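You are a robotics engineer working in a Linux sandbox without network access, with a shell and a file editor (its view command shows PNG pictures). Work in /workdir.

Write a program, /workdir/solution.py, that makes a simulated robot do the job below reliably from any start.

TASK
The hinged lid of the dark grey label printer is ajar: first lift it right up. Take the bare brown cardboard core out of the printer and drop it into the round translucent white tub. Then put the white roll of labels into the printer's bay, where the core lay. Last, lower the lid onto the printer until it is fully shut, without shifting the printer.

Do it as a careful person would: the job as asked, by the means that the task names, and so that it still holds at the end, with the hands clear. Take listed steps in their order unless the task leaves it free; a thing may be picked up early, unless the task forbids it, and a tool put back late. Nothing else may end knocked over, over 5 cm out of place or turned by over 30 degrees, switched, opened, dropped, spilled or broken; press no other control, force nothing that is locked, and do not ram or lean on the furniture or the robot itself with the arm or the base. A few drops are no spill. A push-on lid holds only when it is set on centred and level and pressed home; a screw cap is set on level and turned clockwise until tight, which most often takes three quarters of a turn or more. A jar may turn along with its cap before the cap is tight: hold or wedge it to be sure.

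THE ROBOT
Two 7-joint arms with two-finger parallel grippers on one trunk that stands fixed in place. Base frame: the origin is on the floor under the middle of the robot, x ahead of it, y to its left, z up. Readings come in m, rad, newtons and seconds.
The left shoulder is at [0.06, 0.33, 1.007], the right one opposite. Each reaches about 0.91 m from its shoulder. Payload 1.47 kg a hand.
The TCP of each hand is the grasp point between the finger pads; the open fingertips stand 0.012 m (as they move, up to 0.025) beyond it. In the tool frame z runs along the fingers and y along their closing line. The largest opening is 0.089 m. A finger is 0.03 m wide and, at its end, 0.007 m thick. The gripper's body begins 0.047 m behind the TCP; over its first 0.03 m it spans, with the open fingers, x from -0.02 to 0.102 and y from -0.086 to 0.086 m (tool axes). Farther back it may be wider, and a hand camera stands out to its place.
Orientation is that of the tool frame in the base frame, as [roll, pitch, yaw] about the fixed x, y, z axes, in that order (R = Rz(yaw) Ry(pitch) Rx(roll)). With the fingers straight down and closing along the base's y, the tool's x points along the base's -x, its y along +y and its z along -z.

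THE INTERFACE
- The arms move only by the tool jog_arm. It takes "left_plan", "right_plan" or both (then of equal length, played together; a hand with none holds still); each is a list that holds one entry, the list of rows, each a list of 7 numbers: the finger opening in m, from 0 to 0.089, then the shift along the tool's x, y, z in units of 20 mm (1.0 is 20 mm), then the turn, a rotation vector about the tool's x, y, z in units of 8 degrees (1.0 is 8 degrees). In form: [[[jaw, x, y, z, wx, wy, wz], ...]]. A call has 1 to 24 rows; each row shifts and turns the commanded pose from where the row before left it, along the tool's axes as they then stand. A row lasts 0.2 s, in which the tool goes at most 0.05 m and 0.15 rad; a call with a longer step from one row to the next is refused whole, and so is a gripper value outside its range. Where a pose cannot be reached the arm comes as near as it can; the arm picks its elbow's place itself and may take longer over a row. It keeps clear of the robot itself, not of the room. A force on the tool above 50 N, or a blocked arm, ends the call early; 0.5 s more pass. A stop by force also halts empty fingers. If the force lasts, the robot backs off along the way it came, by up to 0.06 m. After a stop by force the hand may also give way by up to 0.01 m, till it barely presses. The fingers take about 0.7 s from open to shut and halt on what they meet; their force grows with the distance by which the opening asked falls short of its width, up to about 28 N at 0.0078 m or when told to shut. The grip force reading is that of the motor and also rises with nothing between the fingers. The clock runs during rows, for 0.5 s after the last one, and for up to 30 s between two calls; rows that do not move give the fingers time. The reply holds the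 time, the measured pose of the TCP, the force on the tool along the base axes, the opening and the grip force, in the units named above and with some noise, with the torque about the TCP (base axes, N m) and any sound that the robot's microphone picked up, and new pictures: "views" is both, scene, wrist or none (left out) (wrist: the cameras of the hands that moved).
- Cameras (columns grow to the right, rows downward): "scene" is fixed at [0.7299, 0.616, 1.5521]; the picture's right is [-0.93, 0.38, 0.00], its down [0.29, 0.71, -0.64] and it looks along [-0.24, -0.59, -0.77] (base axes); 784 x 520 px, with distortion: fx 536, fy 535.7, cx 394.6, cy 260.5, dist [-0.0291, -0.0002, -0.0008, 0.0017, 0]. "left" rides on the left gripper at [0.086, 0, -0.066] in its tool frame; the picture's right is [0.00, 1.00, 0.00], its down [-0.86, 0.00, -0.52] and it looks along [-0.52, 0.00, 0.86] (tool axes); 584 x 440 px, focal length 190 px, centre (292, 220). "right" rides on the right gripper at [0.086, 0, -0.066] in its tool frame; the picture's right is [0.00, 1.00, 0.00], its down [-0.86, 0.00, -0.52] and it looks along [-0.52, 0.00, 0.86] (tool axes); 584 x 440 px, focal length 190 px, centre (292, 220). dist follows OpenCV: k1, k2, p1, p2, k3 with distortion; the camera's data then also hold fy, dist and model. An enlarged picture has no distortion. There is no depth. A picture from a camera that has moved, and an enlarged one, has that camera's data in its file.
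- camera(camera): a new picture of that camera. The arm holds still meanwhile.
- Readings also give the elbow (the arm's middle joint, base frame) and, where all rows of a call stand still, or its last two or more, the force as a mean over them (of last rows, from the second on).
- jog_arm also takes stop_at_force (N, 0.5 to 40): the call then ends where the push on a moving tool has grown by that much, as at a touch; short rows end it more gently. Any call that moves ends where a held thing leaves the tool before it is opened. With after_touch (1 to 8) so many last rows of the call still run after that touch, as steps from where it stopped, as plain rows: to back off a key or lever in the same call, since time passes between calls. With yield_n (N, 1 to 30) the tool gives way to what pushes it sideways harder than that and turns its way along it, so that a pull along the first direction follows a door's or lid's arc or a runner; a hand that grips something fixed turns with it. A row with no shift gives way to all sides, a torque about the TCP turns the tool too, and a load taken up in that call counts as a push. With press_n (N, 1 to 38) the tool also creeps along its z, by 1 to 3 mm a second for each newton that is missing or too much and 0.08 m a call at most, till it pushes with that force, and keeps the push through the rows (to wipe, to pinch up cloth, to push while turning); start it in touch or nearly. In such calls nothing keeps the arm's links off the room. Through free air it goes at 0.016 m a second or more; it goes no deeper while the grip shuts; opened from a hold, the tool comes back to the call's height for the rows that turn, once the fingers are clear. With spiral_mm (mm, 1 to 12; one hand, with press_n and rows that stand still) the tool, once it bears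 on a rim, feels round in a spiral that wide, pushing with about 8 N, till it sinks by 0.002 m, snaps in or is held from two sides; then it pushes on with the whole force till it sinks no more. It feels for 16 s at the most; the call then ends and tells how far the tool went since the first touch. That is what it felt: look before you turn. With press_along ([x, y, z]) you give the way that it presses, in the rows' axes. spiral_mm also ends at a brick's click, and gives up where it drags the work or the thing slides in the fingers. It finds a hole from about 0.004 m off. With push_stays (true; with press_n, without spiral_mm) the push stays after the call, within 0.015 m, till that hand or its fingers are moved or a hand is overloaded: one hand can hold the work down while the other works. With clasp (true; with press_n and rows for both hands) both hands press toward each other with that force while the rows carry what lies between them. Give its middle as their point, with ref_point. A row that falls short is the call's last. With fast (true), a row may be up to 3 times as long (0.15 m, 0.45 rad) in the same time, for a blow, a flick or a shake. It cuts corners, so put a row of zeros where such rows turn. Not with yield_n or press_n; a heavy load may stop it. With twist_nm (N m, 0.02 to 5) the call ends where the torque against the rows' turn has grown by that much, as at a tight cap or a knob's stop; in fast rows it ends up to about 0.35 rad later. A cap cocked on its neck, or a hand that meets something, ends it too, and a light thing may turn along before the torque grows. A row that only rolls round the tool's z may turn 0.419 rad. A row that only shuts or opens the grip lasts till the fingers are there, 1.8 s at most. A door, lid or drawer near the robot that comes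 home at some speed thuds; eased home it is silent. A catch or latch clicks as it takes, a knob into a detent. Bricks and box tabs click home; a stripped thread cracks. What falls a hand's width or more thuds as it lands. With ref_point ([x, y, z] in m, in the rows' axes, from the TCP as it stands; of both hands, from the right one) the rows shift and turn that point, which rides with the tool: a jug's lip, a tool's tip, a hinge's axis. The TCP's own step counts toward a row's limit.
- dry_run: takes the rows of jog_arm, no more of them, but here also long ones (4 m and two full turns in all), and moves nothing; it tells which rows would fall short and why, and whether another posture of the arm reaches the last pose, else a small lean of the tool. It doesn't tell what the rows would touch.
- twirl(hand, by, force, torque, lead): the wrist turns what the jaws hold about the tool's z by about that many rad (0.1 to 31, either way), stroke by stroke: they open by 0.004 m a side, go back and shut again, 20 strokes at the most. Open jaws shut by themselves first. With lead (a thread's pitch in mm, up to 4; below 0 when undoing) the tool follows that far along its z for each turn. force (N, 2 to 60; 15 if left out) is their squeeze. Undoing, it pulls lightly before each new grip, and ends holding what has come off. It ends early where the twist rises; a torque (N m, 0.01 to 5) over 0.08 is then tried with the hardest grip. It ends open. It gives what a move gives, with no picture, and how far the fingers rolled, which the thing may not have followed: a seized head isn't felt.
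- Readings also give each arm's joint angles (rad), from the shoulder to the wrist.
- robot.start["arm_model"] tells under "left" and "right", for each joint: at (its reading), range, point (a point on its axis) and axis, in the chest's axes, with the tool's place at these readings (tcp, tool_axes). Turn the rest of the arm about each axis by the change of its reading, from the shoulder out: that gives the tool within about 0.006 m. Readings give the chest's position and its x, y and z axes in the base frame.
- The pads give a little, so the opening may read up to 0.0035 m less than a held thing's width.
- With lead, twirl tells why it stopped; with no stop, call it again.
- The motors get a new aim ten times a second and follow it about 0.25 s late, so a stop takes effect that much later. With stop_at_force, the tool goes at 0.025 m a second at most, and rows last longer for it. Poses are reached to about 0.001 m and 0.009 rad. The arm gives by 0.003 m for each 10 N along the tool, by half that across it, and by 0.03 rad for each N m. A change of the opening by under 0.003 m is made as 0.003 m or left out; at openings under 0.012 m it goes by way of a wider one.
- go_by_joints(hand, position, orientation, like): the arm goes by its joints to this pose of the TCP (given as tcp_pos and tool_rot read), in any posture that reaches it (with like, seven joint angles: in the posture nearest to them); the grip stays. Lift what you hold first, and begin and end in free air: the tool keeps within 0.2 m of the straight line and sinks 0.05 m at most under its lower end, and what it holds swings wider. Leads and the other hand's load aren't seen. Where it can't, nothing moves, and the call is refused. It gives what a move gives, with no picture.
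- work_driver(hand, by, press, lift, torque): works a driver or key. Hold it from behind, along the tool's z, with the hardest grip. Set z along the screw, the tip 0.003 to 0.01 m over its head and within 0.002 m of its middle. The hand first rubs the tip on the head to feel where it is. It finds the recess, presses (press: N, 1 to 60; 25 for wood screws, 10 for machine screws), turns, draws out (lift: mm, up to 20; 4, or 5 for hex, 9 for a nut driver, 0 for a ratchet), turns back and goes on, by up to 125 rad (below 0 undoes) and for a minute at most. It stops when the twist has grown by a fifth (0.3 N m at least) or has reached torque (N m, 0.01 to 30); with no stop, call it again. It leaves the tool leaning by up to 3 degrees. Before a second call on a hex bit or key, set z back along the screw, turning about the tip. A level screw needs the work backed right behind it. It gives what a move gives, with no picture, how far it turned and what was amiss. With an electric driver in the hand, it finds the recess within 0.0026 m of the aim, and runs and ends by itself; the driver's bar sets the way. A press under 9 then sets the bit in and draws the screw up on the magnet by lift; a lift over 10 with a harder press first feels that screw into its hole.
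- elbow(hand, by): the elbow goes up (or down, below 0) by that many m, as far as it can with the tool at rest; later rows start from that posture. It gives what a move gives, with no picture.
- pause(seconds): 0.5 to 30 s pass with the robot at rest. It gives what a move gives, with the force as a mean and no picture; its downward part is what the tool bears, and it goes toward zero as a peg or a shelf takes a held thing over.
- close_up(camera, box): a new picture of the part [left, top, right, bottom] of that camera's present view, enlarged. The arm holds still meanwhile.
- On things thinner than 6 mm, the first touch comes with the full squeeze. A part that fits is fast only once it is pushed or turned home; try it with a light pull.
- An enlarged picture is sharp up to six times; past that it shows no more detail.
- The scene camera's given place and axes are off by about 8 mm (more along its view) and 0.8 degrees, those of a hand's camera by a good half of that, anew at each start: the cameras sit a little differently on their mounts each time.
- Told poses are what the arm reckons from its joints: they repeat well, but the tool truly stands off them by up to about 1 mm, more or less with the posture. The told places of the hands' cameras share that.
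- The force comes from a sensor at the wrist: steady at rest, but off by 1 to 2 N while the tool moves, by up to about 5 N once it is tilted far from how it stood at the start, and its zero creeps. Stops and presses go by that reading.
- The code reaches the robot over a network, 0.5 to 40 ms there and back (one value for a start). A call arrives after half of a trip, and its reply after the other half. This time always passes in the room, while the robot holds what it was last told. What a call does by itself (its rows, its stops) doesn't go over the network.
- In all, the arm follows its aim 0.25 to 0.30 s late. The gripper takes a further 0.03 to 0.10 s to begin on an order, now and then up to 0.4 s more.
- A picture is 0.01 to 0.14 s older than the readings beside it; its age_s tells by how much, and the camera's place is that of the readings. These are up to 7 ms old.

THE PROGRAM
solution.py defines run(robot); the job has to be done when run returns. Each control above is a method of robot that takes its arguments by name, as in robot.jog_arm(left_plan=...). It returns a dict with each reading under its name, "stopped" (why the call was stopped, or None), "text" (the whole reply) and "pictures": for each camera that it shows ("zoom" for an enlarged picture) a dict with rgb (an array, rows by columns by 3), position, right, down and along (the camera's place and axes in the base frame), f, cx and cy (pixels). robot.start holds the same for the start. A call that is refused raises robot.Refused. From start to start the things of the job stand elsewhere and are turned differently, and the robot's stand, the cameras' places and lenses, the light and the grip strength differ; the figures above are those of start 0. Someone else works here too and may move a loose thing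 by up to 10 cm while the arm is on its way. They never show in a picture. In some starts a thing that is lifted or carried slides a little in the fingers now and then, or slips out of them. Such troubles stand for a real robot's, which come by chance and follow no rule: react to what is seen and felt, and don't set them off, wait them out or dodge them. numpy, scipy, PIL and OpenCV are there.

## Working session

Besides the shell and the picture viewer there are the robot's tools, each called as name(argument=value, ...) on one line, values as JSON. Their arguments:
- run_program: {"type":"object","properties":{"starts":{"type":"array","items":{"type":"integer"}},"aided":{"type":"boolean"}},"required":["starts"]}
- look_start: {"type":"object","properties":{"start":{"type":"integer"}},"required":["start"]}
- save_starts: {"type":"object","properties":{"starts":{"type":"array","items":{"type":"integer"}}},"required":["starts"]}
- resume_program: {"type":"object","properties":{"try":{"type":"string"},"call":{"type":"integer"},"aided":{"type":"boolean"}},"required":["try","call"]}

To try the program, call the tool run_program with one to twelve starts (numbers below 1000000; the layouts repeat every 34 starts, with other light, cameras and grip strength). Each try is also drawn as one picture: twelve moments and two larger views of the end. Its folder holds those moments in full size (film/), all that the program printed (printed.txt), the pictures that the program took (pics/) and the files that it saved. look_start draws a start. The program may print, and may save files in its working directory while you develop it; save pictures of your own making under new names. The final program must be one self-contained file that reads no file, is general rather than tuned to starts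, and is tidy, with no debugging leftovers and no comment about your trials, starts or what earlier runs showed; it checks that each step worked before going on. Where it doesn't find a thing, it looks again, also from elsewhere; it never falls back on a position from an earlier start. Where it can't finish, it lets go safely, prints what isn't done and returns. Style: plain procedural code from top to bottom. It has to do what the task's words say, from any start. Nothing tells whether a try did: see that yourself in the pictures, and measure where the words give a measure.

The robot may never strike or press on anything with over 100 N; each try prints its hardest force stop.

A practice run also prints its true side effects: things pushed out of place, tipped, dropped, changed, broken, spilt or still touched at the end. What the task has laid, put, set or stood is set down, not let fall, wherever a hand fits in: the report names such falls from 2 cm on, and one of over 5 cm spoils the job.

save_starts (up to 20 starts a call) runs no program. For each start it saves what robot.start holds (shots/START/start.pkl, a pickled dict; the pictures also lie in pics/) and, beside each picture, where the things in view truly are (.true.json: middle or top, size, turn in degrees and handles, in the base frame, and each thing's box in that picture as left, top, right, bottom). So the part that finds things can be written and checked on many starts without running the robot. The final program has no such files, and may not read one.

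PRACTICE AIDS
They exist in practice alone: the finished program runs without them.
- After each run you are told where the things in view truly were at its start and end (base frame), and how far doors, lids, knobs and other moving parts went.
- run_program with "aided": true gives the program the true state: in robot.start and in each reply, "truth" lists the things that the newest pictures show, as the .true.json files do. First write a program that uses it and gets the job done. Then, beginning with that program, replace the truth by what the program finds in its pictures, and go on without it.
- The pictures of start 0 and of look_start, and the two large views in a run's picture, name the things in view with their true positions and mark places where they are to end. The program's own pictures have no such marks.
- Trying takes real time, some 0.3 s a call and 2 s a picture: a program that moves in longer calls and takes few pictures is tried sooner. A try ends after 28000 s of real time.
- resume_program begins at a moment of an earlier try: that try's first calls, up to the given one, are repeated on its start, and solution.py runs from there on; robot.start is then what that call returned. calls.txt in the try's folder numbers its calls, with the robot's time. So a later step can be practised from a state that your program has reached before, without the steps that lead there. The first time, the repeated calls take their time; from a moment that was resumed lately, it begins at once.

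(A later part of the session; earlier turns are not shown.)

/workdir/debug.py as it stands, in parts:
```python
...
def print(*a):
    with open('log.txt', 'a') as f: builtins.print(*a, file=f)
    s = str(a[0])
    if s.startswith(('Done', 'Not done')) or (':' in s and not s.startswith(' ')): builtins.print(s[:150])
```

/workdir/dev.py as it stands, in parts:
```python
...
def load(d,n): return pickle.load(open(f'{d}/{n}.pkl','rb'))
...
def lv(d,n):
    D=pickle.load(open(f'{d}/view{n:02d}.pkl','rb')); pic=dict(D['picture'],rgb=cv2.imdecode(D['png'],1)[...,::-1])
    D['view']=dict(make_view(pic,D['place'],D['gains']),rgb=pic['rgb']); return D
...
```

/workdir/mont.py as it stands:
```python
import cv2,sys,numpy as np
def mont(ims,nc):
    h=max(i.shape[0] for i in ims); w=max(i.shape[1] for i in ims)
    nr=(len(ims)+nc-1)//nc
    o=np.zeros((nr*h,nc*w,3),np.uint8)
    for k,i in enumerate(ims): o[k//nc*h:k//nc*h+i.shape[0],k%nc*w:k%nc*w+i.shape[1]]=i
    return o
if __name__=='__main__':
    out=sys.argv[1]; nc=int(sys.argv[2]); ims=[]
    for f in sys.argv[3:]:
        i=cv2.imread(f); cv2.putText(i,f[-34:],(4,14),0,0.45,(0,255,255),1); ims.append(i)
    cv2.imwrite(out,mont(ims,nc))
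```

```bash
cd /workdir && cat src/7_look.py src/8_steps.py; cat debug.py lg.sh
```

```text
# ---------------------------------------------------------------- looking

SURE = {"core": 0.5, "roll": 0.55, "tub": 0.35}
LOOKOUTS = [[0, 0.03, 0], [0.18, 0.1, 0], [-0.17, 0.1, 0], [-0.17, -0.1, 0], [0.15, -0.08, 0]]


def take_view(job, camera):
    picture = job.robot.camera(camera=camera)["pictures"][camera]
    place = frame(picture["position"], picture["down"], picture["along"])
    if camera == "scene":
        place = moved(place, turn=job.scene_turn)
    elif camera in job.mounts:
        place = tool_pose(job) @ job.mounts[camera]
    keep(job, camera, picture, place)  # DEBUG
    return make_view(picture, place, job.gains[camera])


def wide_views(job):
    """Views of the whole table: first the scene's, then each hand's, then the scene's with that arm aside."""
    yield "scene", take_view(job, "scene")
    for job.hand in sorted(HANDS, key=lambda hand: hand != job.hand):
        job.jaw = WIDE
        for camera, ahead, inward in ((job.hand, 0.5, 0.12), ("scene", 0.32, -0.06)):
            follow(job, sweep(job, tool_pose(job), beside_shoulder(job, ahead, inward)))
            yield camera, take_view(job, camera)


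def spot_printer(job):
    """Find the printer roughly."""
    for camera, view in wide_views(job):
        printer = search_printer([view], np.arange(0.55, 0.95, 0.01))
        if printer is not None:
            job.printer = printer
            job.sighting = (view["pose"][:3, 3], apply(printer, KEY)) if camera == "scene" else None
            return
    raise Trouble("the printer is nowhere to be seen")


def front_view(job, aside=0.0):
    point = apply(job.printer, [aside, 0.045, 0.2])
    tool = within_reach(job, hand_pose(point, bearing(job.printer[:3, 1]), 10))
    travel(job, tool, job.jaw if job.held else WIDE)
    return take_view(job, job.hand)


def measure_printer(job):
    """Measure the printer's pose and its lid's angle from two near views, and set the scene camera right by it."""
    for _ in range(3):
        toward_arm = np.sign(apply(inv(job.printer), job.shoulders[job.hand])[0])
        views = [front_view(job, aside) for aside in (0.1 * toward_arm, 0.0)][::-1]
        printer = search_printer(views, job.printer[2, 3] + np.arange(-0.07, 0.071, 0.005))
        if printer is None:
            job.printer = None
            raise Trouble("the printer is not where it was seen")
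        near = apart(printer, job.printer)[0] < 0.05
        job.printer, job.lid, job.table_views = printer, search_lid(views, printer), views
        print("printer", printer[:3, 3].round(4), round(bearing(printer[:3, 0]), 1), "lid", job.lid)  # DEBUG
        if near and job.sighting:
            lens, key = job.sighting
            job.scene_turn = job.scene_turn + np.degrees(np.cross(unit(key - lens), unit(apply(printer, KEY) - lens)))
        job.sighting = None
        if near:
            return
    raise Trouble("the printer does not keep its place")


def printer_in_place(job, view):
    """Whether the printer's key shows where it should; if not, the printer is measured anew."""
    place, share = fit([view], PRINTER[:1], job.printer, [0.005, 0.005, 0, 0, 0, 0])
    print("key", (place - job.printer)[:3, 3].round(4), round(share, 2))  # DEBUG
    if share > 0.5 and apart(place, job.printer)[0] < 0.004:
        return True
    measure_printer(job)
    return False


def go_above(job, point):
    """Bring the hand's camera high over a point."""
    yaw = np.clip(last_joint(job, job.hand), -160, 160) + bearing(point - job.shoulders[job.hand])
    tool = hand_pose([*point[:2], job.printer[2, 3] + 0.22], yaw, 0, [0.05, 0, 0])
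    travel(job, within_reach(job, tool), job.jaw if job.held else WIDE)


def look_for(job, name):
    """Find a thing, from elsewhere if need be: it has to show where it last was, or at one place in two views."""
    sightings = [(np.zeros(3), job.places[name])] if name in job.places else []
    lookouts = [place[:3, 3] for _, place in sightings] + list(apply(job.printer, LOOKOUTS))
    for stop in itertools.count():
        for camera in (job.hand, "scene"):
            view = take_view(job, camera)
            lens = view["pose"][:3, 3]
            print("look", name, camera, [(round(float(s), 2), p[:3, 3].round(4), round(bearing(p[:3, 2]))) for s, p in search_thing(view, name, job.printer)[:2]])  # DEBUG
            places = [place for score, place in search_thing(view, name, job.printer) if score > SURE[name]]
            for place, (other_lens, other) in itertools.product(places, sightings):
                if norm(lens - other_lens) > 0.06 and apart(place, other)[0] < 0.015:
                    job.places[name] = place
                    return place
            sightings += [(lens, place) for place in places]
            if places and stop % 3 == 0:
                lookouts.insert(0, places[0][:3, 3])
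        if not lookouts:
            raise Trouble(f"the {name} is nowhere to be seen")
        go_above(job, lookouts.pop(0))


def look_in_hand(job):
    """See where the held thing now sits between the fingers."""
    tool, view, shape = tool_pose(job), take_view(job, job.hand), SHAPE[job.held.name]
    view["pose"] = inv(tool) @ view["pose"]
    steps = np.arange(-0.02, 0.0201, 0.002)
    shifts = grid(steps, 0, steps)
    guess = moved(job.held.place, shifts[np.argmax(contrast([view], shape, job.held.place, shifts, 0.002))])
    place, share = fit([view], shape, guess, [0.005, 0.001, 0.005, 2, 2, 2])
    print("in hand", (place - job.held.place)[:3, 3].round(4), place[:3, 2].round(2), round(share, 2))  # DEBUG
    if share > 0.6:
        job.held.place = place


# ---------------------------------------------------------------- taking and setting down

SQUEEZE = {"core": 0.0042, "roll": 0.008}


def hover(job, tool, jaw, height=HOVER):
    """Whether the hand already is over a pose; if it is not, it goes there."""
    above = moved(tool, UP * height)
    distance, angle = apart(tool_pose(job), above)
    if distance < 0.008 and angle < 10 and jaw == job.jaw:
        follow(job, [above])
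        return True
    travel(job, above, jaw)
    return False


def pick_up(job, name):
    """Take the core or the roll, once a look from right over it finds it where it was."""
    for _ in range(6):
        grip = best_grip(job, job.hand, name, job.places[name])
        print("grip", name, round(grip.cost, 2), grip.tool[:3, 3].round(4), yaw_and_lean(grip.tool).round(), grip.width, grip.jaw)  # DEBUG
        if grip.cost == np.inf:
            raise Trouble(f"the {job.hand} hand cannot get at the {name}")
        if hover(job, grip.tool, grip.jaw):
            break
        look_for(job, name)
    else:
        raise Trouble(f"the {name} does not keep its place")
    if not follow(job, [moved(grip.tool, UP * 0.006)], 0.004, touch=4):
        follow(job, [moved(grip.tool, -UP * 0.002)], 0.001, touch=3)
    if tool_pose(job)[2, 3] > grip.tool[2, 3] + 0.004:
        raise Trouble(f"the fingers met something on their way down to the {name}")
    job.held = SimpleNamespace(name=name, width=grip.width, taken_at=grip.tool,
                               place=inv(tool_pose(job)) @ job.places[name])
    try:
        set_jaw(job, grip.width - SQUEEZE[name])
    except Trouble:
        set_jaw(job, grip.jaw)
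        raise
    follow(job, [moved(grip.tool, UP * HOVER)], 0.01)


def lay_down(job, tool):
    """Lower the held thing until it rests, which it should at about this pose, and let go."""
    if not follow(job, [moved(tool, UP * 0.008)], 0.004, touch=4):
        follow(job, [moved(tool, -UP * 0.006)], 0.001, touch=3)
    print("rest", (tool_pose(job) - tool)[:3, 3].round(4))  # DEBUG
    if tool_pose(job)[2, 3] > tool[2, 3] + 0.01:
        raise Trouble(f"the {job.held.name} met something on its way down")
    let_go(job)


def let_go(job):
    set_jaw(job, give_up_held(job).width + 0.006)
    follow(job, [moved(tool_pose(job), UP * HOVER)], 0.01)


def bare_spots(job):
    """Points of the table beside the printer round which the near views show nothing but table."""
    spots = apply(job.printer, grid(np.arange(-0.2, 0.21, 0.02), np.arange(0, 0.2, 0.02), 0))
    steps = np.linspace(-0.04, 0.04, 9)
    patches = spots[:, None] + grid(steps, steps, 0)
    bare = np.zeros(len(spots), bool)
    for view in job.table_views:
        shades = sample(view["white"], project(view, patches))
        bare |= (in_sight(view, patches) & (abs(shades - np.percentile(shades, 30)) < 0.12)).all(1)
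    return [spot for spot, patch in zip(spots[bare], patches[bare]) if room(job, patch + UP * 0.035) > 0.02]


def put_aside(job):
    """Set the held thing down on the table, where the arm that is nearest its goal can take it anew."""
    held = job.held
    goal = job.places["tub"] if held.name == "core" else job.printer
    taker = min(HANDS, key=lambda hand: norm(goal[:3, 3] - job.shoulders[hand]))
    lean, options = yaw_and_lean(held.taken_at)[1], [SimpleNamespace(cost=50, tool=held.taken_at)]
    for spot, yaw in itertools.product(bare_spots(job), range(0, 360, 30)):
        tool = hand_pose(spot + UP * RADIUS[held.name], yaw, lean, held.place[:3, 3])
        far = max(0, norm((spot - job.shoulders[taker])[:2]) - 0.64)
        cost = entry_cost(job, job.hand, tool, WIDE, 0.01) + 60 * far + 5 * apart(tool, tool_pose(job))[0]
        options.append(SimpleNamespace(cost=cost, tool=tool))
    tool = cheapest(options).tool
    print("aside", len(options), round(cheapest(options).cost, 2), tool[:3, 3].round(3), yaw_and_lean(tool).round())  # DEBUG
    travel(job, moved(tool, UP * HOVER), job.jaw)
    lay_down(job, tool)


# ---------------------------------------------------------------- the steps of the job

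def lid_hand(job):
    """The hand that works the lid best."""
    poses = [lifting_pose(job, 20), *(lowering_pose(job, angle) for angle in (124, 60, 5))]
    return min(HANDS, key=lambda hand: sum(min(5, strain(job, hand, tool)) for tool in poses)
               + 20 * norm(arm_line(job, hand, poses[1])))


def find_printer(job):
    spot_printer(job)
    hand = lid_hand(job)
    job.hand = next(other for other in HANDS if other != hand)
    use_hand(job, hand)
    measure_printer(job)


def see_lid(job):
    view = front_view(job)
    if printer_in_place(job, view):
        job.lid = search_lid([view, take_view(job, "scene")], job.printer)
    print("lid", job.lid)  # DEBUG


def lift_lid(job):
    """Hook the shut fingers under the lid's tab and swing it up to its stop."""
    hook = lifting_pose(job, job.lid - 8)
    travel(job, hook @ pose([0, 0, -0.05]), 0.0)
    if not printer_in_place(job, take_view(job, job.hand)):
        raise Trouble("the printer has moved")
    blocked = follow(job, [hook], 0.004, touch=4)
    if not blocked:
        arc = [lifting_pose(job, angle) for angle in np.arange(job.lid - 4, LID_OPEN - 4, 3)]
        follow(job, arc, 0.005, touch=8) or follow(job, [lifting_pose(job, LID_OPEN + 1.5)], 0.001, touch=2.5)
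    follow(job, [tool_pose(job) @ pose([0.005 * (not blocked), 0, -0.05])], 0.01)
    job.lid = LID_OPEN
    see_lid(job)
    if job.lid < LID_OPEN - 9:
        raise Trouble(f"the lid stands at {job.lid:.0f} degrees")


def seat(job, name):
    """The pose of the core or the roll as it lies in the middle of the bay."""
    return job.printer @ pose(UP * (BAY_FLOOR + RADIUS[name]), Y * 90)


def core_in_tub(job):
    return norm((look_for(job, "core") - look_for(job, "tub"))[:2, 3]) < TUB_FOOT


def drop_core(job):
    """Take the core by its ends and let it go inside the tub."""
    job.places.setdefault("core", seat(job, "core"))
    if core_in_tub(job):
        return
    costs = {hand: min(100, best_grip(job, hand, "core", job.places["core"]).cost) + 2 * (hand != job.hand)
             + min(20, best_drop(job, hand, [0, 0, 0.02], LENGTH).cost) for hand in HANDS}
    print("costs", costs)  # DEBUG
    use_hand(job, min(costs, key=costs.get))
    pick_up(job, "core")
    look_in_hand(job)
    for _ in range(6):
        drop = best_drop(job, job.hand, job.held.place[:3, 3], job.held.width)
        print("drop", round(drop.cost, 2), drop.tool[:3, 3].round(4), yaw_and_lean(drop.tool).round())  # DEBUG
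        if drop.cost == np.inf:
            raise Trouble(f"the {job.hand} arm does not reach the tub")
        if hover(job, drop.tool, job.jaw):
            break
        look_for(job, "tub")
    else:
        raise Trouble("the tub does not keep its place")
    if follow(job, [drop.tool], 0.005, touch=4):
        raise Trouble("the fingers met the tub")
    let_go(job)
    rise_clear(job)
    if not core_in_tub(job):
        raise Trouble("the core lies outside the tub")


def load_roll(job):
    """Take the roll by its ends and lay it in the middle of the bay, along the hinge."""
    roll = look_for(job, "roll")
    costs = {hand: min(100, best_grip(job, hand, "roll", roll).cost) + 2 * (hand != job.hand)
             + min(20, best_grip(job, hand, "roll", seat(job, "roll")).cost) for hand in HANDS}
    print("costs", costs)  # DEBUG
    if min(costs.values()) >= 100 and support(job.printer, roll[:3, 3]) == BAY_FLOOR:
        return
    use_hand(job, min(costs, key=costs.get))
    pick_up(job, "roll")
    if job.held.width != LENGTH:
        raise Trouble("the roll has to be taken anew by its ends")
    for _ in range(3):
        grip = best_grip(job, job.hand, "roll", seat(job, "roll"))
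        print("seat", round(grip.cost, 2), grip.tool[:3, 3].round(4), yaw_and_lean(grip.tool).round(), grip.width, grip.jaw)  # DEBUG
        if grip.cost == np.inf or grip.width != LENGTH:
            raise Trouble(f"the {job.hand} arm does not reach into the bay")
        travel(job, moved(grip.tool, UP * 0.08), job.jaw)
        if printer_in_place(job, take_view(job, job.hand)):
            break
    look_in_hand(job)
    tool = hand_pose(seat(job, "roll")[:3, 3], *yaw_and_lean(grip.tool), job.held.place[:3, 3] * [1, 0, 1])
    follow(job, [moved(tool, UP * 0.07)], 0.005)
    lay_down(job, tool)
    see_lid(job)
    if support(job.printer, look_for(job, "roll")[:3, 3]) != BAY_FLOOR:
        raise Trouble("the roll does not lie in the bay")


def press_home(job):
    """Press on the lid, harder each time, until its catch clicks or it is felt to have sunk."""
    inward = -unit(arm_line(job, job.hand, tool_pose(job)) * [1, 1, 0])
    heights = []
    for force in (6, 16, 24, 32, 40):
        # An outstretched arm shoves outward as it bears down, so it is aimed a little inward.
        follow(job, [moved(tool_pose(job), 0.045 * (0.12 * inward * bool(heights) - UP))], 0.0015, touch=force)
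        heights.append(tool_pose(job)[2, 3])
        print("press", force, round(heights[-1] - job.printer[2, 3], 4), job.latched)  # DEBUG
        if job.latched:
            return
    job.latched = heights[-1] < heights[0] - 0.003


def shut_lid(job):
    """Draw the lid down from behind with the shut fingers, then press it home near its front edge."""
    use_hand(job, lid_hand(job))
    see_lid(job)
    if job.lid > 7:
        job.latched = False
    if not job.latched:
        arc = [lowering_pose(job, angle) for angle in np.arange(min(job.lid + 30, LID_OPEN + 19), 11, -3)]
        travel(job, arc[0] @ pose([0, 0, -0.06]), 0.0)
        if follow(job, arc, 0.006, touch=8):
            follow(job, [tool_pose(job) @ pose([0, 0, -0.04])], 0.01)
            raise Trouble("the lid met something on its way down")
        job.lid = 0.0
        press_home(job)
        see_lid(job)
    if job.lid > 7 or not job.latched:
        raise Trouble("the lid's catch has not taken")


def clear_hands(job):
    rise_clear(job)
    travel(job, beside_shoulder(job, 0.32, 0.05), WIDE)


def attempt(job, step):
    """Try a step until it works out, each time with an empty hand and a known printer."""
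    for _ in range(6):
        try:
            if job.printer is None or not job.table_views:
                find_printer(job)
            if job.held:
                put_aside(job)
            step(job)
            return True
        except (Trouble, job.robot.Refused) as trouble:
            print(f"{step.__name__}: {trouble}")
    return False


def run(robot):
    start = robot.start
    job = SimpleNamespace(
        robot=robot, state=start, hand="left", jaw=WIDE, held=None, latched=False,
        shoulders={hand: np.add(start["chest position"], start["arm_model"][hand]["point"][0]) for hand in HANDS},
        senses={hand: np.sign(start["arm_model"][hand]["axis"][0][2]) for hand in HANDS},
        gains={camera: white_balance(picture["rgb"]) for camera, picture in start["pictures"].items()},
        mounts={}, scene_turn=np.zeros(3), sighting=None, table_views=[], printer=None, lid=LID_OPEN, places={})
    steps = [(lift_lid, "lift the lid"), (drop_core, "drop the core into the tub"),
             (load_roll, "put the roll into the bay"), (shut_lid, "shut the lid")]
    while steps and attempt(job, steps[0][0]):
        steps.pop(0)
    if job.table_views:
        attempt(job, clear_hands)
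    print("Not done: " + ", ".join(text for _, text in steps) if steps else "Done.")


import pickle
COUNT = [0]
def note(job, n, options):
    r, h = job.state, job.hand
    extra = [l[:150] for l in r['text'].split('\n') if not l.startswith(('left_', 'right_', 'clock', 'chest', 'left joints', 'right joints'))]
    q = r[h + '_joint angles']
    print(f"   {h[0]} t{r['clock']} n{n}", options or '', r[h + '_tcp_pos'], yaw_and_lean(tool_pose(job)).round(), 'F', r[h + '_force'], 'w', r[h + '_gripper_width'], 'g', r[h + '_finger_force'], 'j3', q[2], 'j7', q[6], extra or '')
def keep(job, camera, picture, place):
    COUNT[0] += 1
    print('   view', COUNT[0], camera)
    pickle.dump(dict(camera=camera, picture={k: v for k, v in picture.items() if k != 'rgb'}, png=cv2.imencode('.png', picture['rgb'][..., ::-1])[1], place=place, gains=job.gains[camera], printer=job.printer, lid=job.lid,
                     places=dict(job.places), tool=tool_pose(job), held=job.held and vars(job.held)), open(f'view{COUNT[0]:02d}.pkl', 'wb'))
import builtins
def print(*a):
    with open('log.txt', 'a') as f: builtins.print(*a, file=f)
    s = str(a[0])
    if s.startswith(('Done', 'Not done')) or (':' in s and not s.startswith(' ')): builtins.print(s[:150])
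#!/bin/bash
sed -e 's/(\(left\|right\) hand): the force on the tool changed.*/touch/' -e "s/{'stop_at_force': \([0-9.]*\)}/sf\1/" -e 's/np.float64//g; s/array//g' $1/log.txt | cut -c1-${2:-190}
```

```bash
cd /workdir && ls runs; ls runs/011_start1; ./lg.sh runs/011_start1 170
```

```text
002_start0
003_start0
004_start0
005_start0
006_start1
007_start10
007_start12
007_start16
007_start19
007_start3
007_start5
007_start7
007_start8
008_start0
009_start0
010_start1
010_start2
010_start3
010_start4
010_start5
010_start6
011_start1
011_start10
011_start11
011_start12
011_start13
011_start7
011_start8
011_start9
calls.txt
film
film.png
log.txt
pics
printed.txt
solution.py
view01.pkl
view02.pkl
view03.pkl
view04.pkl
view05.pkl
view06.pkl
view07.pkl
view08.pkl
view09.pkl
view10.pkl
view11.pkl
view12.pkl
view13.pkl
view14.pkl
view15.pkl
view16.pkl
view17.pkl
view18.pkl
view19.pkl
view20.pkl
view21.pkl
view22.pkl
view23.pkl
view24.pkl
view25.pkl
view26.pkl
view27.pkl
view28.pkl
view29.pkl
view30.pkl
view31.pkl
view32.pkl
view33.pkl
view34.pkl
view35.pkl
view36.pkl
view37.pkl
view38.pkl
view39.pkl
view40.pkl
view41.pkl
   view 1 scene
   l t4.2 n15  [0.3799, 0.3902, 1.0766] [-129.    0.] F [-0.2, 0.1, 0.4] w 0.0888 g 0.1 j3 -0.714 j7 -1.909 
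   r t5.8 n5  [0.3726, -0.121, 1.1448] [108.   0.] F [0.1, 0.3, 0.2] w 0.0888 g 0.0 j3 -0.164 j7 -1.243 
   r t7.3 n5  [0.3721, -0.1208, 1.1449] [36.  0.] F [0.1, 0.2, 0.0] w 0.0888 g 0.1 j3 -0.01 j7 -0.037 
   r t8.9 n5  [0.3728, -0.1209, 1.1448] [-36.   0.] F [0.2, 0.2, 0.1] w 0.0888 g 0.1 j3 0.103 j7 1.185 
   r t12.9 n0 joints [0.5785, 0.0824, 1.0272] [135.  10.] F [0.0, 0.0, 1.0] w 0.0888 g 0.0 j3 0.042 j7 -1.62 
   r t15.6 n11  [0.5501, -0.0252, 0.9455] [135.  10.] F [-0.3, 0.3, 0.4] w 0.0888 g 0.0 j3 -0.026 j7 -1.663 
   view 2 right
   r t18.1 n9  [0.6198, 0.0458, 0.9474] [135.  10.] F [0.0, 0.2, 0.6] w 0.0888 g 0.0 j3 -0.01 j7 -1.676 
   view 3 right
printer [0.6462 0.0182 0.7502] 45.0 lid 24.0
   r t20.7 n8  [0.5769, 0.0881, 0.9049] [135.  35.] F [0.1, 0.0, 0.4] w 0.0 g 22.3 j3 -0.159 j7 -1.312 
   view 4 right
key [ 0.0003 -0.0004  0.    ] 1.0
   r t24.1 n14 sf4 [0.597, 0.0668, 0.8622] [135.  35.] F [0.0, 0.1, 0.7] w 0.0 g 22.1 j3 -0.166 j7 -1.299 
   r t29.4 n24 sf8 [0.6497, 0.0146, 0.9222] [135.  35.] F [0.1, 0.1, 0.3] w 0.0 g 22.8 j3 -0.169 j7 -1.466 
   r t31.6 n8 sf8 [0.6717, -0.0077, 0.9227] [135.  35.] F [0.3, 0.3, 0.9] w 0.0 g 22.7 j3 -0.223 j7 -1.511 
   r t35.0 n15 sf2.5 [0.6798, -0.0151, 0.9213] [135.  35.] F [-0.3, 0.9, 0.5] w 0.0 g 22.0 j3 -0.222 j7 -1.536 ["stopped in row 14 touch
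   r t36.9 n7  [0.6569, 0.008, 0.959] [135.  35.] F [0.4, -0.1, 0.2] w 0.0 g 22.0 j3 -0.211 j7 -1.536 
   r t39.1 n8  [0.6145, 0.0502, 0.9503] [135.  10.] F [0.1, 0.4, 0.9] w 0.0888 g 0.0 j3 -0.028 j7 -1.665 
   view 5 right
key [-0.      0.0002  0.    ] 1.0
   view 6 scene
lid 104.0
   view 7 right
look core right [(0.68, ([0.6456, 0.0188, 0.7777]), 45), (0.21, ([1.0582, 0.2404, 0.7577]), 37)]
   view 8 right
look tub right [(0.81, ([ 0.4974, -0.0804,  0.7506]), 0), (0.2, ([0.9678, 0.1346, 0.7502]), 0)]
   view 9 scene
look tub scene [(0.49, ([ 0.4966, -0.0818,  0.7502]), 0), (0.16, ([1.0694, 0.1586, 0.7502]), 0)]
costs {'left': (11.184807865549656), 'right': (8.424969773731354)}
grip core 4.35 [0.6456 0.0188 0.8002] [135.   0.] 0.052 0.057999999999999996
   r t48.4 n8  [0.6454, 0.0194, 0.8597] [135.  -0.] F [-0.1, 0.3, 0.5] w 0.0579 g 0.1 j3 0.045 j7 -1.799 
   view 10 right
look core right [(0.67, ([0.6462, 0.0187, 0.7777]), 45), (0.08, ([0.5155, 0.0493, 0.7577]), 46)]
grip core 4.75 [0.6462 0.0187 0.8003] [135.   0.] 0.052 0.057999999999999996
   r t50.0 n2  [0.6459, 0.018, 0.8611] [135.  -0.] F [0.2, 0.2, 0.7] w 0.0579 g 0.2 j3 0.045 j7 -1.801 
   r t53.6 n15 sf4 [0.6458, 0.0185, 0.8059] [135.  -0.] F [0.2, 0.1, 0.8] w 0.0579 g 0.2 j3 0.051 j7 -1.796 
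   r t55.9 n9 sf3 [0.6458, 0.0181, 0.7983] [135.  -0.] F [0.9, 0.0, 0.4] w 0.0579 g 0.0 j3 0.051 j7 -1.796 
   r t57.3 n3  [0.646, 0.0182, 0.7986] [135.  -0.] F [1.0, -0.1, 1.5] w 0.0516 g 9.1 j3 0.049 j7 -1.792 
   r t59.4 n8  [0.6457, 0.0182, 0.86] [135.   0.] F [0.5, 0.2, 0.8] w 0.0516 g 8.5 j3 0.058 j7 -1.791 
   view 11 right
in hand [-0.0017 -0.0006  0.0019] [ 0.01  1.   -0.01] 0.96
drop 4.15 [ 0.4965 -0.0818  0.8178] [140.  -4.]
   r t65.2 n13  [0.4969, -0.0826, 0.877] [140.  -4.] F [0.2, 0.4, 0.7] w 0.0516 g 8.5 j3 0.079 j7 -1.995 
   view 12 right
look tub right [(0.7, ([ 0.4973, -0.0819,  0.7505]), 0), (0.15, ([1.0648, 0.1067, 0.7502]), 0)]
drop 4.12 [ 0.4972 -0.0819  0.8181] [140.  -4.]
   r t68.9 n2  [0.4977, -0.0813, 0.8779] [140.  -4.] F [0.2, 0.1, 0.8] w 0.0516 g 9.1 j3 0.079 j7 -1.986 
   r t72.0 n13 sf4 [0.4976, -0.0831, 0.8178] [140.  -4.] F [0.1, 0.2, 0.9] w 0.0516 g 8.5 j3 0.082 j7 -1.991 
   r t73.3 n3  [0.4977, -0.0831, 0.8179] [140.  -4.] F [0.2, 0.3, 0.8] w 0.0579 g 0.2 j3 0.082 j7 -1.991 
   r t75.3 n7  [0.4976, -0.083, 0.8781] [140.  -4.] F [0.6, 0.0, 0.5] w 0.0579 g 0.1 j3 0.093 j7 -1.986 
   r t77.8 n10  [0.498, -0.0834, 0.9996] [140.  -4.] F [0.1, 0.4, 0.6] w 0.0579 g 0.0 j3 0.103 j7 -1.974 
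   view 13 right
look core right [(0.85, ([ 0.4958, -0.0824,  0.7577]), 50), (0.18, ([1.0541, 0.2479, 0.7577]), 38)]
   view 14 scene
look core scene [(0.62, ([0.6448, 0.3523, 0.7577]), 51), (0.24, ([1.017 , 0.2125, 0.7577]), 28)]
   r t82.7 n17  [0.5277, 0.163, 0.9702] [162.  -0.] F [0.6, 0.2, 0.6] w 0.0888 g 0.1 j3 0.178 j7 -1.97 
   view 15 right
look core right [(0.54, ([0.7009, 0.4028, 0.7577]), 42), (0.44, ([0.7216, 0.4243, 0.7577]), 46)]
   view 16 scene
look core scene [(0.61, ([0.6449, 0.3523, 0.7577]), 50), (0.24, ([1.017 , 0.2125, 0.7577]), 28)]
   r t88.0 n19  [0.5362, -0.1132, 0.9709] [143.   0.] F [0.8, 0.7, 0.6] w 0.0888 g 0.0 j3 0.086 j7 -2.049 
   view 17 right
look core right [(0.89, ([ 0.4962, -0.082 ,  0.7577]), 50), (0.86, ([1.0546, 0.2566, 0.7577]), 52)]
   view 18 scene
look core scene [(0.6, ([0.6449, 0.3523, 0.7577]), 50), (0.24, ([1.0171, 0.2125, 0.7577]), 28)]
   r t90.2 n4  [0.5404, -0.1097, 0.9705] [147.  -0.] F [0.2, 0.1, 1.0] w 0.0888 g 0.1 j3 0.093 j7 -2.121 
   view 19 right
look core right [(0.89, ([ 0.496 , -0.0819,  0.7577]), 50), (0.17, ([1.0598, 0.2531, 0.7577]), 37)]
   view 20 scene
look core scene [(0.59, ([0.6448, 0.3522, 0.7577]), 50), (0.24, ([1.017 , 0.2125, 0.7577]), 28)]
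   r t95.6 n19  [0.5255, 0.1647, 0.9695] [171.  -0.] F [0.8, -0.1, 1.1] w 0.0888 g 0.0 j3 0.204 j7 -2.11 
   view 21 right
look core right [(0.31, ([0.7163, 0.4156, 0.7577]), 41), (0.31, ([0.6964, 0.394 , 0.7577]), 43)]
   view 22 scene
look core scene [(0.59, ([0.6448, 0.3522, 0.7577]), 50), (0.23, ([1.017 , 0.2124, 0.7577]), 28)]
   r t100.8 n19  [0.54, -0.1063, 0.9694] [151.   0.] F [0.4, 0.7, 1.1] w 0.0888 g 0.1 j3 0.12 j7 -2.173 
   view 23 right
look core right [(0.89, ([ 0.4959, -0.0819,  0.7577]), 50), (0.18, ([1.0573, 0.2536, 0.7577]), 38)]
   view 24 scene
look core scene [(0.63, ([0.6449, 0.3523, 0.7577]), 50), (0.24, ([1.017 , 0.2125, 0.7577]), 28)]
   r t104.6 n12  [0.6501, 0.0085, 0.9705] [158.  -0.] F [0.0, 0.2, 1.0] w 0.0888 g 0.1 j3 0.099 j7 -2.203 
   view 25 right
look core right [(0.88, ([ 0.4938, -0.084 ,  0.7576]), 50), (0.22, ([1.051 , 0.2449, 0.7577]), 37)]
   view 26 right
look tub right [(0.51, ([ 0.497 , -0.0818,  0.7507]), 0), (0.21, ([1.1052, 0.2204, 0.7502]), 0)]
   view 27 right
look roll right [(0.98, ([0.6932, 0.2534, 0.7663]), 147), (0.37, ([1.0075, 0.1742, 0.7662]), 119)]
   view 28 scene
look roll scene [(0.97, ([0.6943, 0.2534, 0.7662]), 146), (0.32, ([0.9832, 0.2453, 0.7662]), 43)]
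costs {'left': (7.1579715031110815), 'right': (103.36349559595179)}
   r t108.7 n5  [0.6373, 0.0005, 1.0001] [157.  -0.] F [0.4, 0.3, 1.1] w 0.0888 g 0.1 j3 0.106 j7 -2.199 
   r t114.1 n24  [0.4284, -0.3177, 1.0637] [123.  -0.] F [0.2, 0.3, 0.6] w 0.0888 g 0.0 j3 -0.099 j7 -2.082 
   r t116.0 n7  [0.3805, -0.391, 1.077] [116.   0.] F [0.3, 0.5, 0.7] w 0.0888 g 0.1 j3 -0.188 j7 -2.105 
   l t117.6 n5  [0.38, 0.39, 1.0766] [-57.   0.] F [0.0, 0.3, 0.1] w 0.0888 g 0.0 j3 -0.536 j7 -0.845 
   l t119.2 n5  [0.3799, 0.39, 1.0762] [16. -0.] F [-0.4, 0.1, 0.5] w 0.0888 g 0.1 j3 -0.328 j7 0.272 
   l t120.8 n5  [0.3801, 0.3902, 1.0764] [87.  0.] F [-0.3, 0.4, 0.4] w 0.0888 g 0.1 j3 -0.112 j7 1.396 
   l t123.9 n0 joints [0.5757, 0.0894, 1.0302] [135.  10.] F [-0.5, 0.1, 0.1] w 0.0888 g 0.0 j3 0.054 j7 2.752 
grip roll 1.39 [0.6943 0.2534 0.7845] [56.  0.] 0.052 0.076
   l t129.3 n19  [0.6953, 0.2534, 0.8457] [56. -0.] F [-0.1, 0.2, 0.3] w 0.0759 g 0.2 j3 0.04 j7 1.117 
   view 29 left
look roll left [(0.98, ([0.6936, 0.2536, 0.7666]), 147), (0.2, ([0.5487, 0.2976, 0.7662]), 136)]
grip roll 1.07 [0.6936 0.2536 0.7849] [57. -0.] 0.052 0.076
   l t130.9 n2  [0.6935, 0.253, 0.8443] [57.  0.] F [-0.5, 0.1, 0.3] w 0.0759 g 0.0 j3 0.038 j7 1.126 
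   l t134.5 n15 sf4 [0.6933, 0.253, 0.7914] [57.  0.] F [-0.3, 0.2, 0.2] w 0.0759 g 0.0 j3 0.033 j7 1.127 
   l t137.0 n10 sf3 [0.6939, 0.2538, 0.7833] [57. -0.] F [-0.6, 0.2, 0.3] w 0.0759 g 0.1 j3 0.031 j7 1.133 
   l t138.6 n3  [0.6939, 0.2538, 0.7835] [57. -0.] F [-0.3, 0.0, 0.7] w 0.0519 g 20.3 j3 0.031 j7 1.134 
   l t140.7 n8  [0.6939, 0.2535, 0.8446] [57. -0.] F [-0.2, 0.1, 0.1] w 0.0519 g 19.6 j3 0.03 j7 1.129 
seat 3.48 [0.6462 0.0182 0.8045] [135.  -0.] 0.052 0.057999999999999996
   l t142.3 n18  [0.6884, 0.2288, 0.8769] [66. -0.] F [-0.2, 0.4, 0.4] w 0.0441 g 0.0 j3 0.005 j7 1.309 ['stopped in row 4 (left hand): the held thing left the tool; the 
load_roll: the roll is not in the fingers
   view 30 left
look roll left [(0.99, ([0.6954, 0.2533, 0.7665]), 147), (0.24, ([0.4976, 0.2718, 0.7662]), 135)]
   view 31 scene
look roll scene [(0.97, ([0.6958, 0.2531, 0.7662]), 147), (0.32, ([0.983 , 0.2452, 0.7662]), 43)]
costs {'left': (4.555524221946702), 'right': (105.34439700278077)}
grip roll 1.11 [0.6958 0.2531 0.7845] [57. -0.] 0.052 0.076
   l t145.9 n6  [0.6955, 0.2531, 0.8441] [57. -0.] F [-0.3, 0.2, 0.1] w 0.0759 g 0.1 j3 0.026 j7 1.127 
   view 32 left
look roll left [(0.98, ([0.6953, 0.2533, 0.7665]), 147), (0.21, ([0.5499, 0.2985, 0.7662]), 135)]
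grip roll 1.07 [0.6953 0.2533 0.7848] [57.  0.] 0.052 0.076
   l t147.6 n2  [0.6956, 0.2531, 0.8454] [57. -0.] F [-0.3, 0.0, 0.0] w 0.0759 g 0.1 j3 0.024 j7 1.129 
   l t151.1 n15 sf4 [0.6957, 0.2533, 0.7905] [57. -0.] F [-0.4, 0.1, 0.6] w 0.0759 g 0.2 j3 0.021 j7 1.127 
   l t153.4 n9 sf3 [0.6954, 0.2532, 0.7829] [57.  0.] F [-0.3, 0.0, 0.5] w 0.0759 g 0.0 j3 0.019 j7 1.127 
   l t155.0 n3  [0.6955, 0.2532, 0.7833] [57.  0.] F [-0.4, 0.2, 1.8] w 0.0519 g 19.9 j3 0.017 j7 1.131 
   l t157.1 n8  [0.6952, 0.2533, 0.8443] [57. -0.] F [-0.4, -0.1, -0.1] w 0.0519 g 20.3 j3 0.017 j7 1.126 
seat 3.48 [0.6462 0.0182 0.8045] [135.  -0.] 0.052 0.057999999999999996
   l t161.6 n18  [0.6453, 0.0188, 0.8852] [135.   0.] F [-0.3, -0.1, 0.1] w 0.0519 g 19.5 j3 -0.178 j7 2.78 
   view 33 left
key [0.0011 0.0004 0.    ] 1.0
   view 34 left
in hand [-0.0002  0.0004  0.0047] [ 0.01 -1.    0.01] 0.98
   l t162.8 n3  [0.646, 0.0186, 0.8775] [135.   0.] F [-0.2, -0.1, 0.3] w 0.0519 g 20.0 j3 -0.178 j7 2.779 
   l t166.8 n17 sf4 [0.6464, 0.0183, 0.8146] [135.  -0.] F [-0.3, 0.2, -0.1] w 0.0519 g 20.2 j3 -0.168 j7 2.765 
   l t169.6 n15 sf3 [0.6461, 0.0182, 0.8073] [135.  -0.] F [-0.3, 0.0, 0.7] w 0.0519 g 20.2 j3 -0.171 j7 2.77 ["stopped in row 11 touch
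rest [ 0.0001 -0.0002  0.0001]
   l t170.9 n3  [0.646, 0.0182, 0.8072] [135.   0.] F [-0.3, 0.0, 0.5] w 0.0579 g 0.1 j3 -0.173 j7 2.768 
   l t172.9 n7  [0.6457, 0.0181, 0.8674] [135.   0.] F [-0.1, -0.2, -0.2] w 0.0579 g 0.0 j3 -0.183 j7 2.775 
   l t175.2 n9  [0.615, 0.0502, 0.9498] [135.   9.] F [-0.2, 0.1, 0.1] w 0.0888 g 0.1 j3 -0.197 j7 2.714 
   view 35 left
key [ 0.0014 -0.0003  0.    ] 1.0
   view 36 scene
lid 104.0
   view 37 left
look roll left [(0.9, ([0.6472, 0.0162, 0.7863]), 45), (0.35, ([0.9837, 0.2353, 0.7662]), 27)]
   l t177.2 n4  [0.6148, 0.0497, 0.9502] [135.  10.] F [-0.6, 0.1, 0.1] w 0.0888 g 0.0 j3 -0.195 j7 2.716 
   view 38 left
key [ 0.0015 -0.0007  0.    ] 1.0
   view 39 scene
lid 104.0
   l t180.0 n10  [0.6926, -0.0283, 0.9865] [135.  40.] F [-0.6, -0.4, -0.3] w 0.0 g 23.1 j3 -0.024 j7 2.47 
   l t185.6 n24 sf8 [0.6806, -0.0166, 0.9422] [135.  28.] F [-0.3, 0.1, -0.2] w 0.0 g 22.7 j3 -0.138 j7 2.604 
   l t190.9 n24 sf8 [0.6322, 0.0324, 0.8797] [135.   5.] F [-0.4, 0.0, 0.3] w 0.0 g 22.5 j3 -0.225 j7 2.721 
   l t192.1 n3 sf8 [0.6293, 0.0347, 0.8701] [135.   5.] F [-0.4, 0.3, 0.4] w 0.0 g 22.6 j3 -0.229 j7 2.719 
   l t194.7 n24 sf6 [0.63, 0.0344, 0.8624] [135.   5.] F [-0.3, 0.1, 1.7] w 0.0 g 22.0 j3 -0.227 j7 2.717 ["stopped in row 10 touch
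press 6 0.1122 False
   l t197.9 n24 sf16 [0.6294, 0.035, 0.8588] [135.   5.] F [-0.8, 0.6, 1.5] w 0.0 g 21.7 j3 -0.227 j7 2.716 ['heard: click', "stopped in row 13 touch
press 16 0.1086 True
   l t199.1 n3  [0.6294, 0.0342, 0.8891] [135.   5.] F [-0.5, -0.1, 0.1] w 0.0 g 22.7 j3 -0.23 j7 2.719 
   l t201.0 n7  [0.6138, 0.0501, 0.9511] [135.  10.] F [-0.8, 0.0, 0.1] w 0.0888 g 0.1 j3 -0.244 j7 2.697 
   view 40 left
key [ 0.0013 -0.0005  0.    ] 1.0
   view 41 scene
lid 4.0
   l t203.0 n6  [0.6149, 0.05, 0.9998] [135.  10.] F [-0.2, 0.2, 0.0] w 0.0888 g 0.0 j3 -0.251 j7 2.714 
   l t208.0 n22  [0.3802, 0.2807, 1.0774] [141.  -0.] F [-0.3, -0.1, 0.2] w 0.0888 g 0.0 j3 -0.293 j7 2.777 
Done.
```

```bash
cd /workdir; cat dev.py
```

```text
import glob,pickle,json,time
from mont import mont
for f in sorted(glob.glob('/workdir/src/*.py')): exec(compile(open(f).read(),f,'exec'))
np.set_printoptions(precision=2,suppress=True,linewidth=170)
def load(d,n): return pickle.load(open(f'{d}/{n}.pkl','rb'))
RUNS=['runs/006_start1']+sorted(glob.glob('runs/007_*'),key=lambda s:int(s.split('start')[1]))
U_=unit([1,1,0]); V_=np.cross(UP,U_)
def true_printer(T):
    c=np.array(T['printer lid']['pivot'])+V_*.051; ref=np.array([0.6817,0.0539,0.75]); d=c-ref
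    return frame(ref+U_*np.round(d@U_/.05)*.05+V_*np.round(d@V_/.05)*.05,V_,UP)
def tr(d): return {t['name']:t for t in load(d,'start')['truth']}
def shot_truth(s):
    return {t['name']:t for c in ['left','right','scene'] for t in json.load(open(f'shots/{s}/pics/000_{c}.true.json'))['things']}
def dview(pic,gains,tcp=None,mount=CAMERA):
    cam=frame(pic['position'],pic['down'],pic['along'])
    if tcp is not None:
        tool=cam@inv(CAMERA); tool[:3,3]=tcp; cam=tool@mount
    return dict(make_view(pic,cam,gains),rgb=pic['rgb'])
def dcalib(d,h):
    D=[load(d,f'f{h[0]}{i}')['pic'] for i in range(4)]
    return fit_camera(make_view(dict(D[0],rgb=np.max([x['rgb'] for x in D],0)),CAMERA,1.0))
def dviews(d,names):
    m=dcalib(d,'left'); g=white_balance(load(d,'start')['pictures']['left']['rgb'])
    return [dview(D['pic'],g,D['read']['left_tcp_pos'],m) for D in [load(d,n) for n in names]]
def draw(view,items,k=1):
    im=np.ascontiguousarray(view['rgb'][...,::-1]).copy()
    if k!=1: im=cv2.resize(im,None,fx=k,fy=k,interpolation=cv2.INTER_CUBIC)
    for parts,T in items:
      for ch,V in parts:
        P,n=outline(view,apply(T,V),90)
        for p in (project(view,P)+.5)*k-.5: cv2.circle(im,(int(round(p[0])),int(round(p[1]))),0 if k==1 else 1,(0,0,255),-1)
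    return im
def perr(T,T0):
    E=inv(T0)@T; return np.r_[E[:3,3]*1000,turn_of(E)]
def fullviews(d):
    m=dcalib(d,'left'); g=white_balance(load(d,'start')['pictures']['left']['rgb']); o=[]
    for f,n in zip(sorted(glob.glob(d+'/pics/*left.png'))[1:3],['c0','c1']):
        j=json.load(open(f[:-3]+'json')); j={k:np.array(v) if isinstance(v,list) else v for k,v in j.items()}; j['rgb']=cv2.imread(f)[...,::-1]
        o.append(dview(j,g,load(d,n)['read']['left_tcp_pos'],m))
    return o
NAMES={'core':'bare label core','roll':'thin used label roll','tub':'weighing tub'}
def terr(name,T,t):
    c=np.array(t['centre'])-UP*(.038 if name=='tub' else 0)
    return np.r_[(T[:3,3]-c)*1000,0 if name=='tub' else (np.degrees(np.arctan2(T[1,2],T[0,2]))-t['yaw']+90)%180-90].round(1)
def lv(d,n):
    D=pickle.load(open(f'{d}/view{n:02d}.pkl','rb')); pic=dict(D['picture'],rgb=cv2.imdecode(D['png'],1)[...,::-1])
    D['view']=dict(make_view(pic,D['place'],D['gains']),rgb=pic['rgb']); return D
def lab(im,s): cv2.putText(im,str(s),(4,14),0,.5,(0,255,255)); return im
```

```bash
cd /workdir && cat mont.py; python3 -c "
from dev import *
d='runs/011_start1'
a=lv(d,14)['view']['rgb'][...,::-1]; b=lv(d,15)['view']['rgb'][...,::-1]; c=lv(d,17)['view']['rgb'][...,::-1]
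im=np.zeros((1040+440,1568,3),np.uint8); im[:1040]=cv2.resize(a,None,fx=2,fy=2,interpolation=cv2.INTER_CUBIC); im[1040:,:584]=b; im[1040:,584:1168]=c
cv2.imwrite('v/a.png',im)
"; python3 -c "
import json
for t in json.load(open('/workdir/shots/1/pics/000_scene.true.json'))['things']: print(t)
"
```

```text
import cv2,sys,numpy as np
def mont(ims,nc):
    h=max(i.shape[0] for i in ims); w=max(i.shape[1] for i in ims)
    nr=(len(ims)+nc-1)//nc
    o=np.zeros((nr*h,nc*w,3),np.uint8)
    for k,i in enumerate(ims): o[k//nc*h:k//nc*h+i.shape[0],k%nc*w:k%nc*w+i.shape[1]]=i
    return o
if __name__=='__main__':
    out=sys.argv[1]; nc=int(sys.argv[2]); ims=[]
    for f in sys.argv[3:]:
        i=cv2.imread(f); cv2.putText(i,f[-34:],(4,14),0,0.45,(0,255,255),1); ims.append(i)
    cv2.imwrite(out,mont(ims,nc))
{'name': 'printer lid', 'centre': [0.652, 0.013, 0.848], 'handles': [[0.619, 0.046, 0.872]], 'moves': 'turns', 'axis': [0.71, 0.71, 0.0], 'pivot': [0.682, -0.018, 0.824], 'now': 24.6, 'shut_open': [0.0, 105.0], 'box': [294, 274, 359, 324]}
{'name': 'bare label core', 'centre': [0.646, 0.019, 0.777], 'size': [0.052, 0.015, 0.015], 'yaw': -135.0, 'tilt': 0, 'foot_top_z': [0.77, 0.785], 'box': [328, 316, 342, 332]}
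{'name': 'weighing tub', 'centre': [0.498, -0.082, 0.788], 'size': [0.114, 0.111, 0.075], 'yaw': 30.0, 'tilt': 0, 'foot_top_z': [0.75, 0.825], 'box': [350, 233, 408, 295]}
{'name': 'thin used label roll', 'centre': [0.694, 0.254, 0.766], 'size': [0.052, 0.032, 0.032], 'yaw': -33.0, 'tilt': 0, 'foot_top_z': [0.75, 0.782], 'box': [355, 426, 390, 449]}
{'name': "printer's roll bay", 'top': [0.646, 0.019, 0.77], 'size': [0.096, 0.086], 'yaw': -135.0}
{'name': 'print key', 'centre': [0.571, 0.052, 0.826], 'handles': [[0.571, 0.052, 0.829]], 'moves': 'slides', 'axis': [0.0, 0.0, -1.0], 'now': -0.0, 'shut_open': [0.0, 0.002], 'box': [374, 301, 384, 309]}
{'name': 'label printer', 'centre': [0.622, 0.043, 0.787], 'size': [0.112, 0.172, 0.075], 'yaw': -135.0, 'tilt': 0, 'foot_top_z': [0.75, 0.825], 'box': [295, 293, 403, 369]}
```

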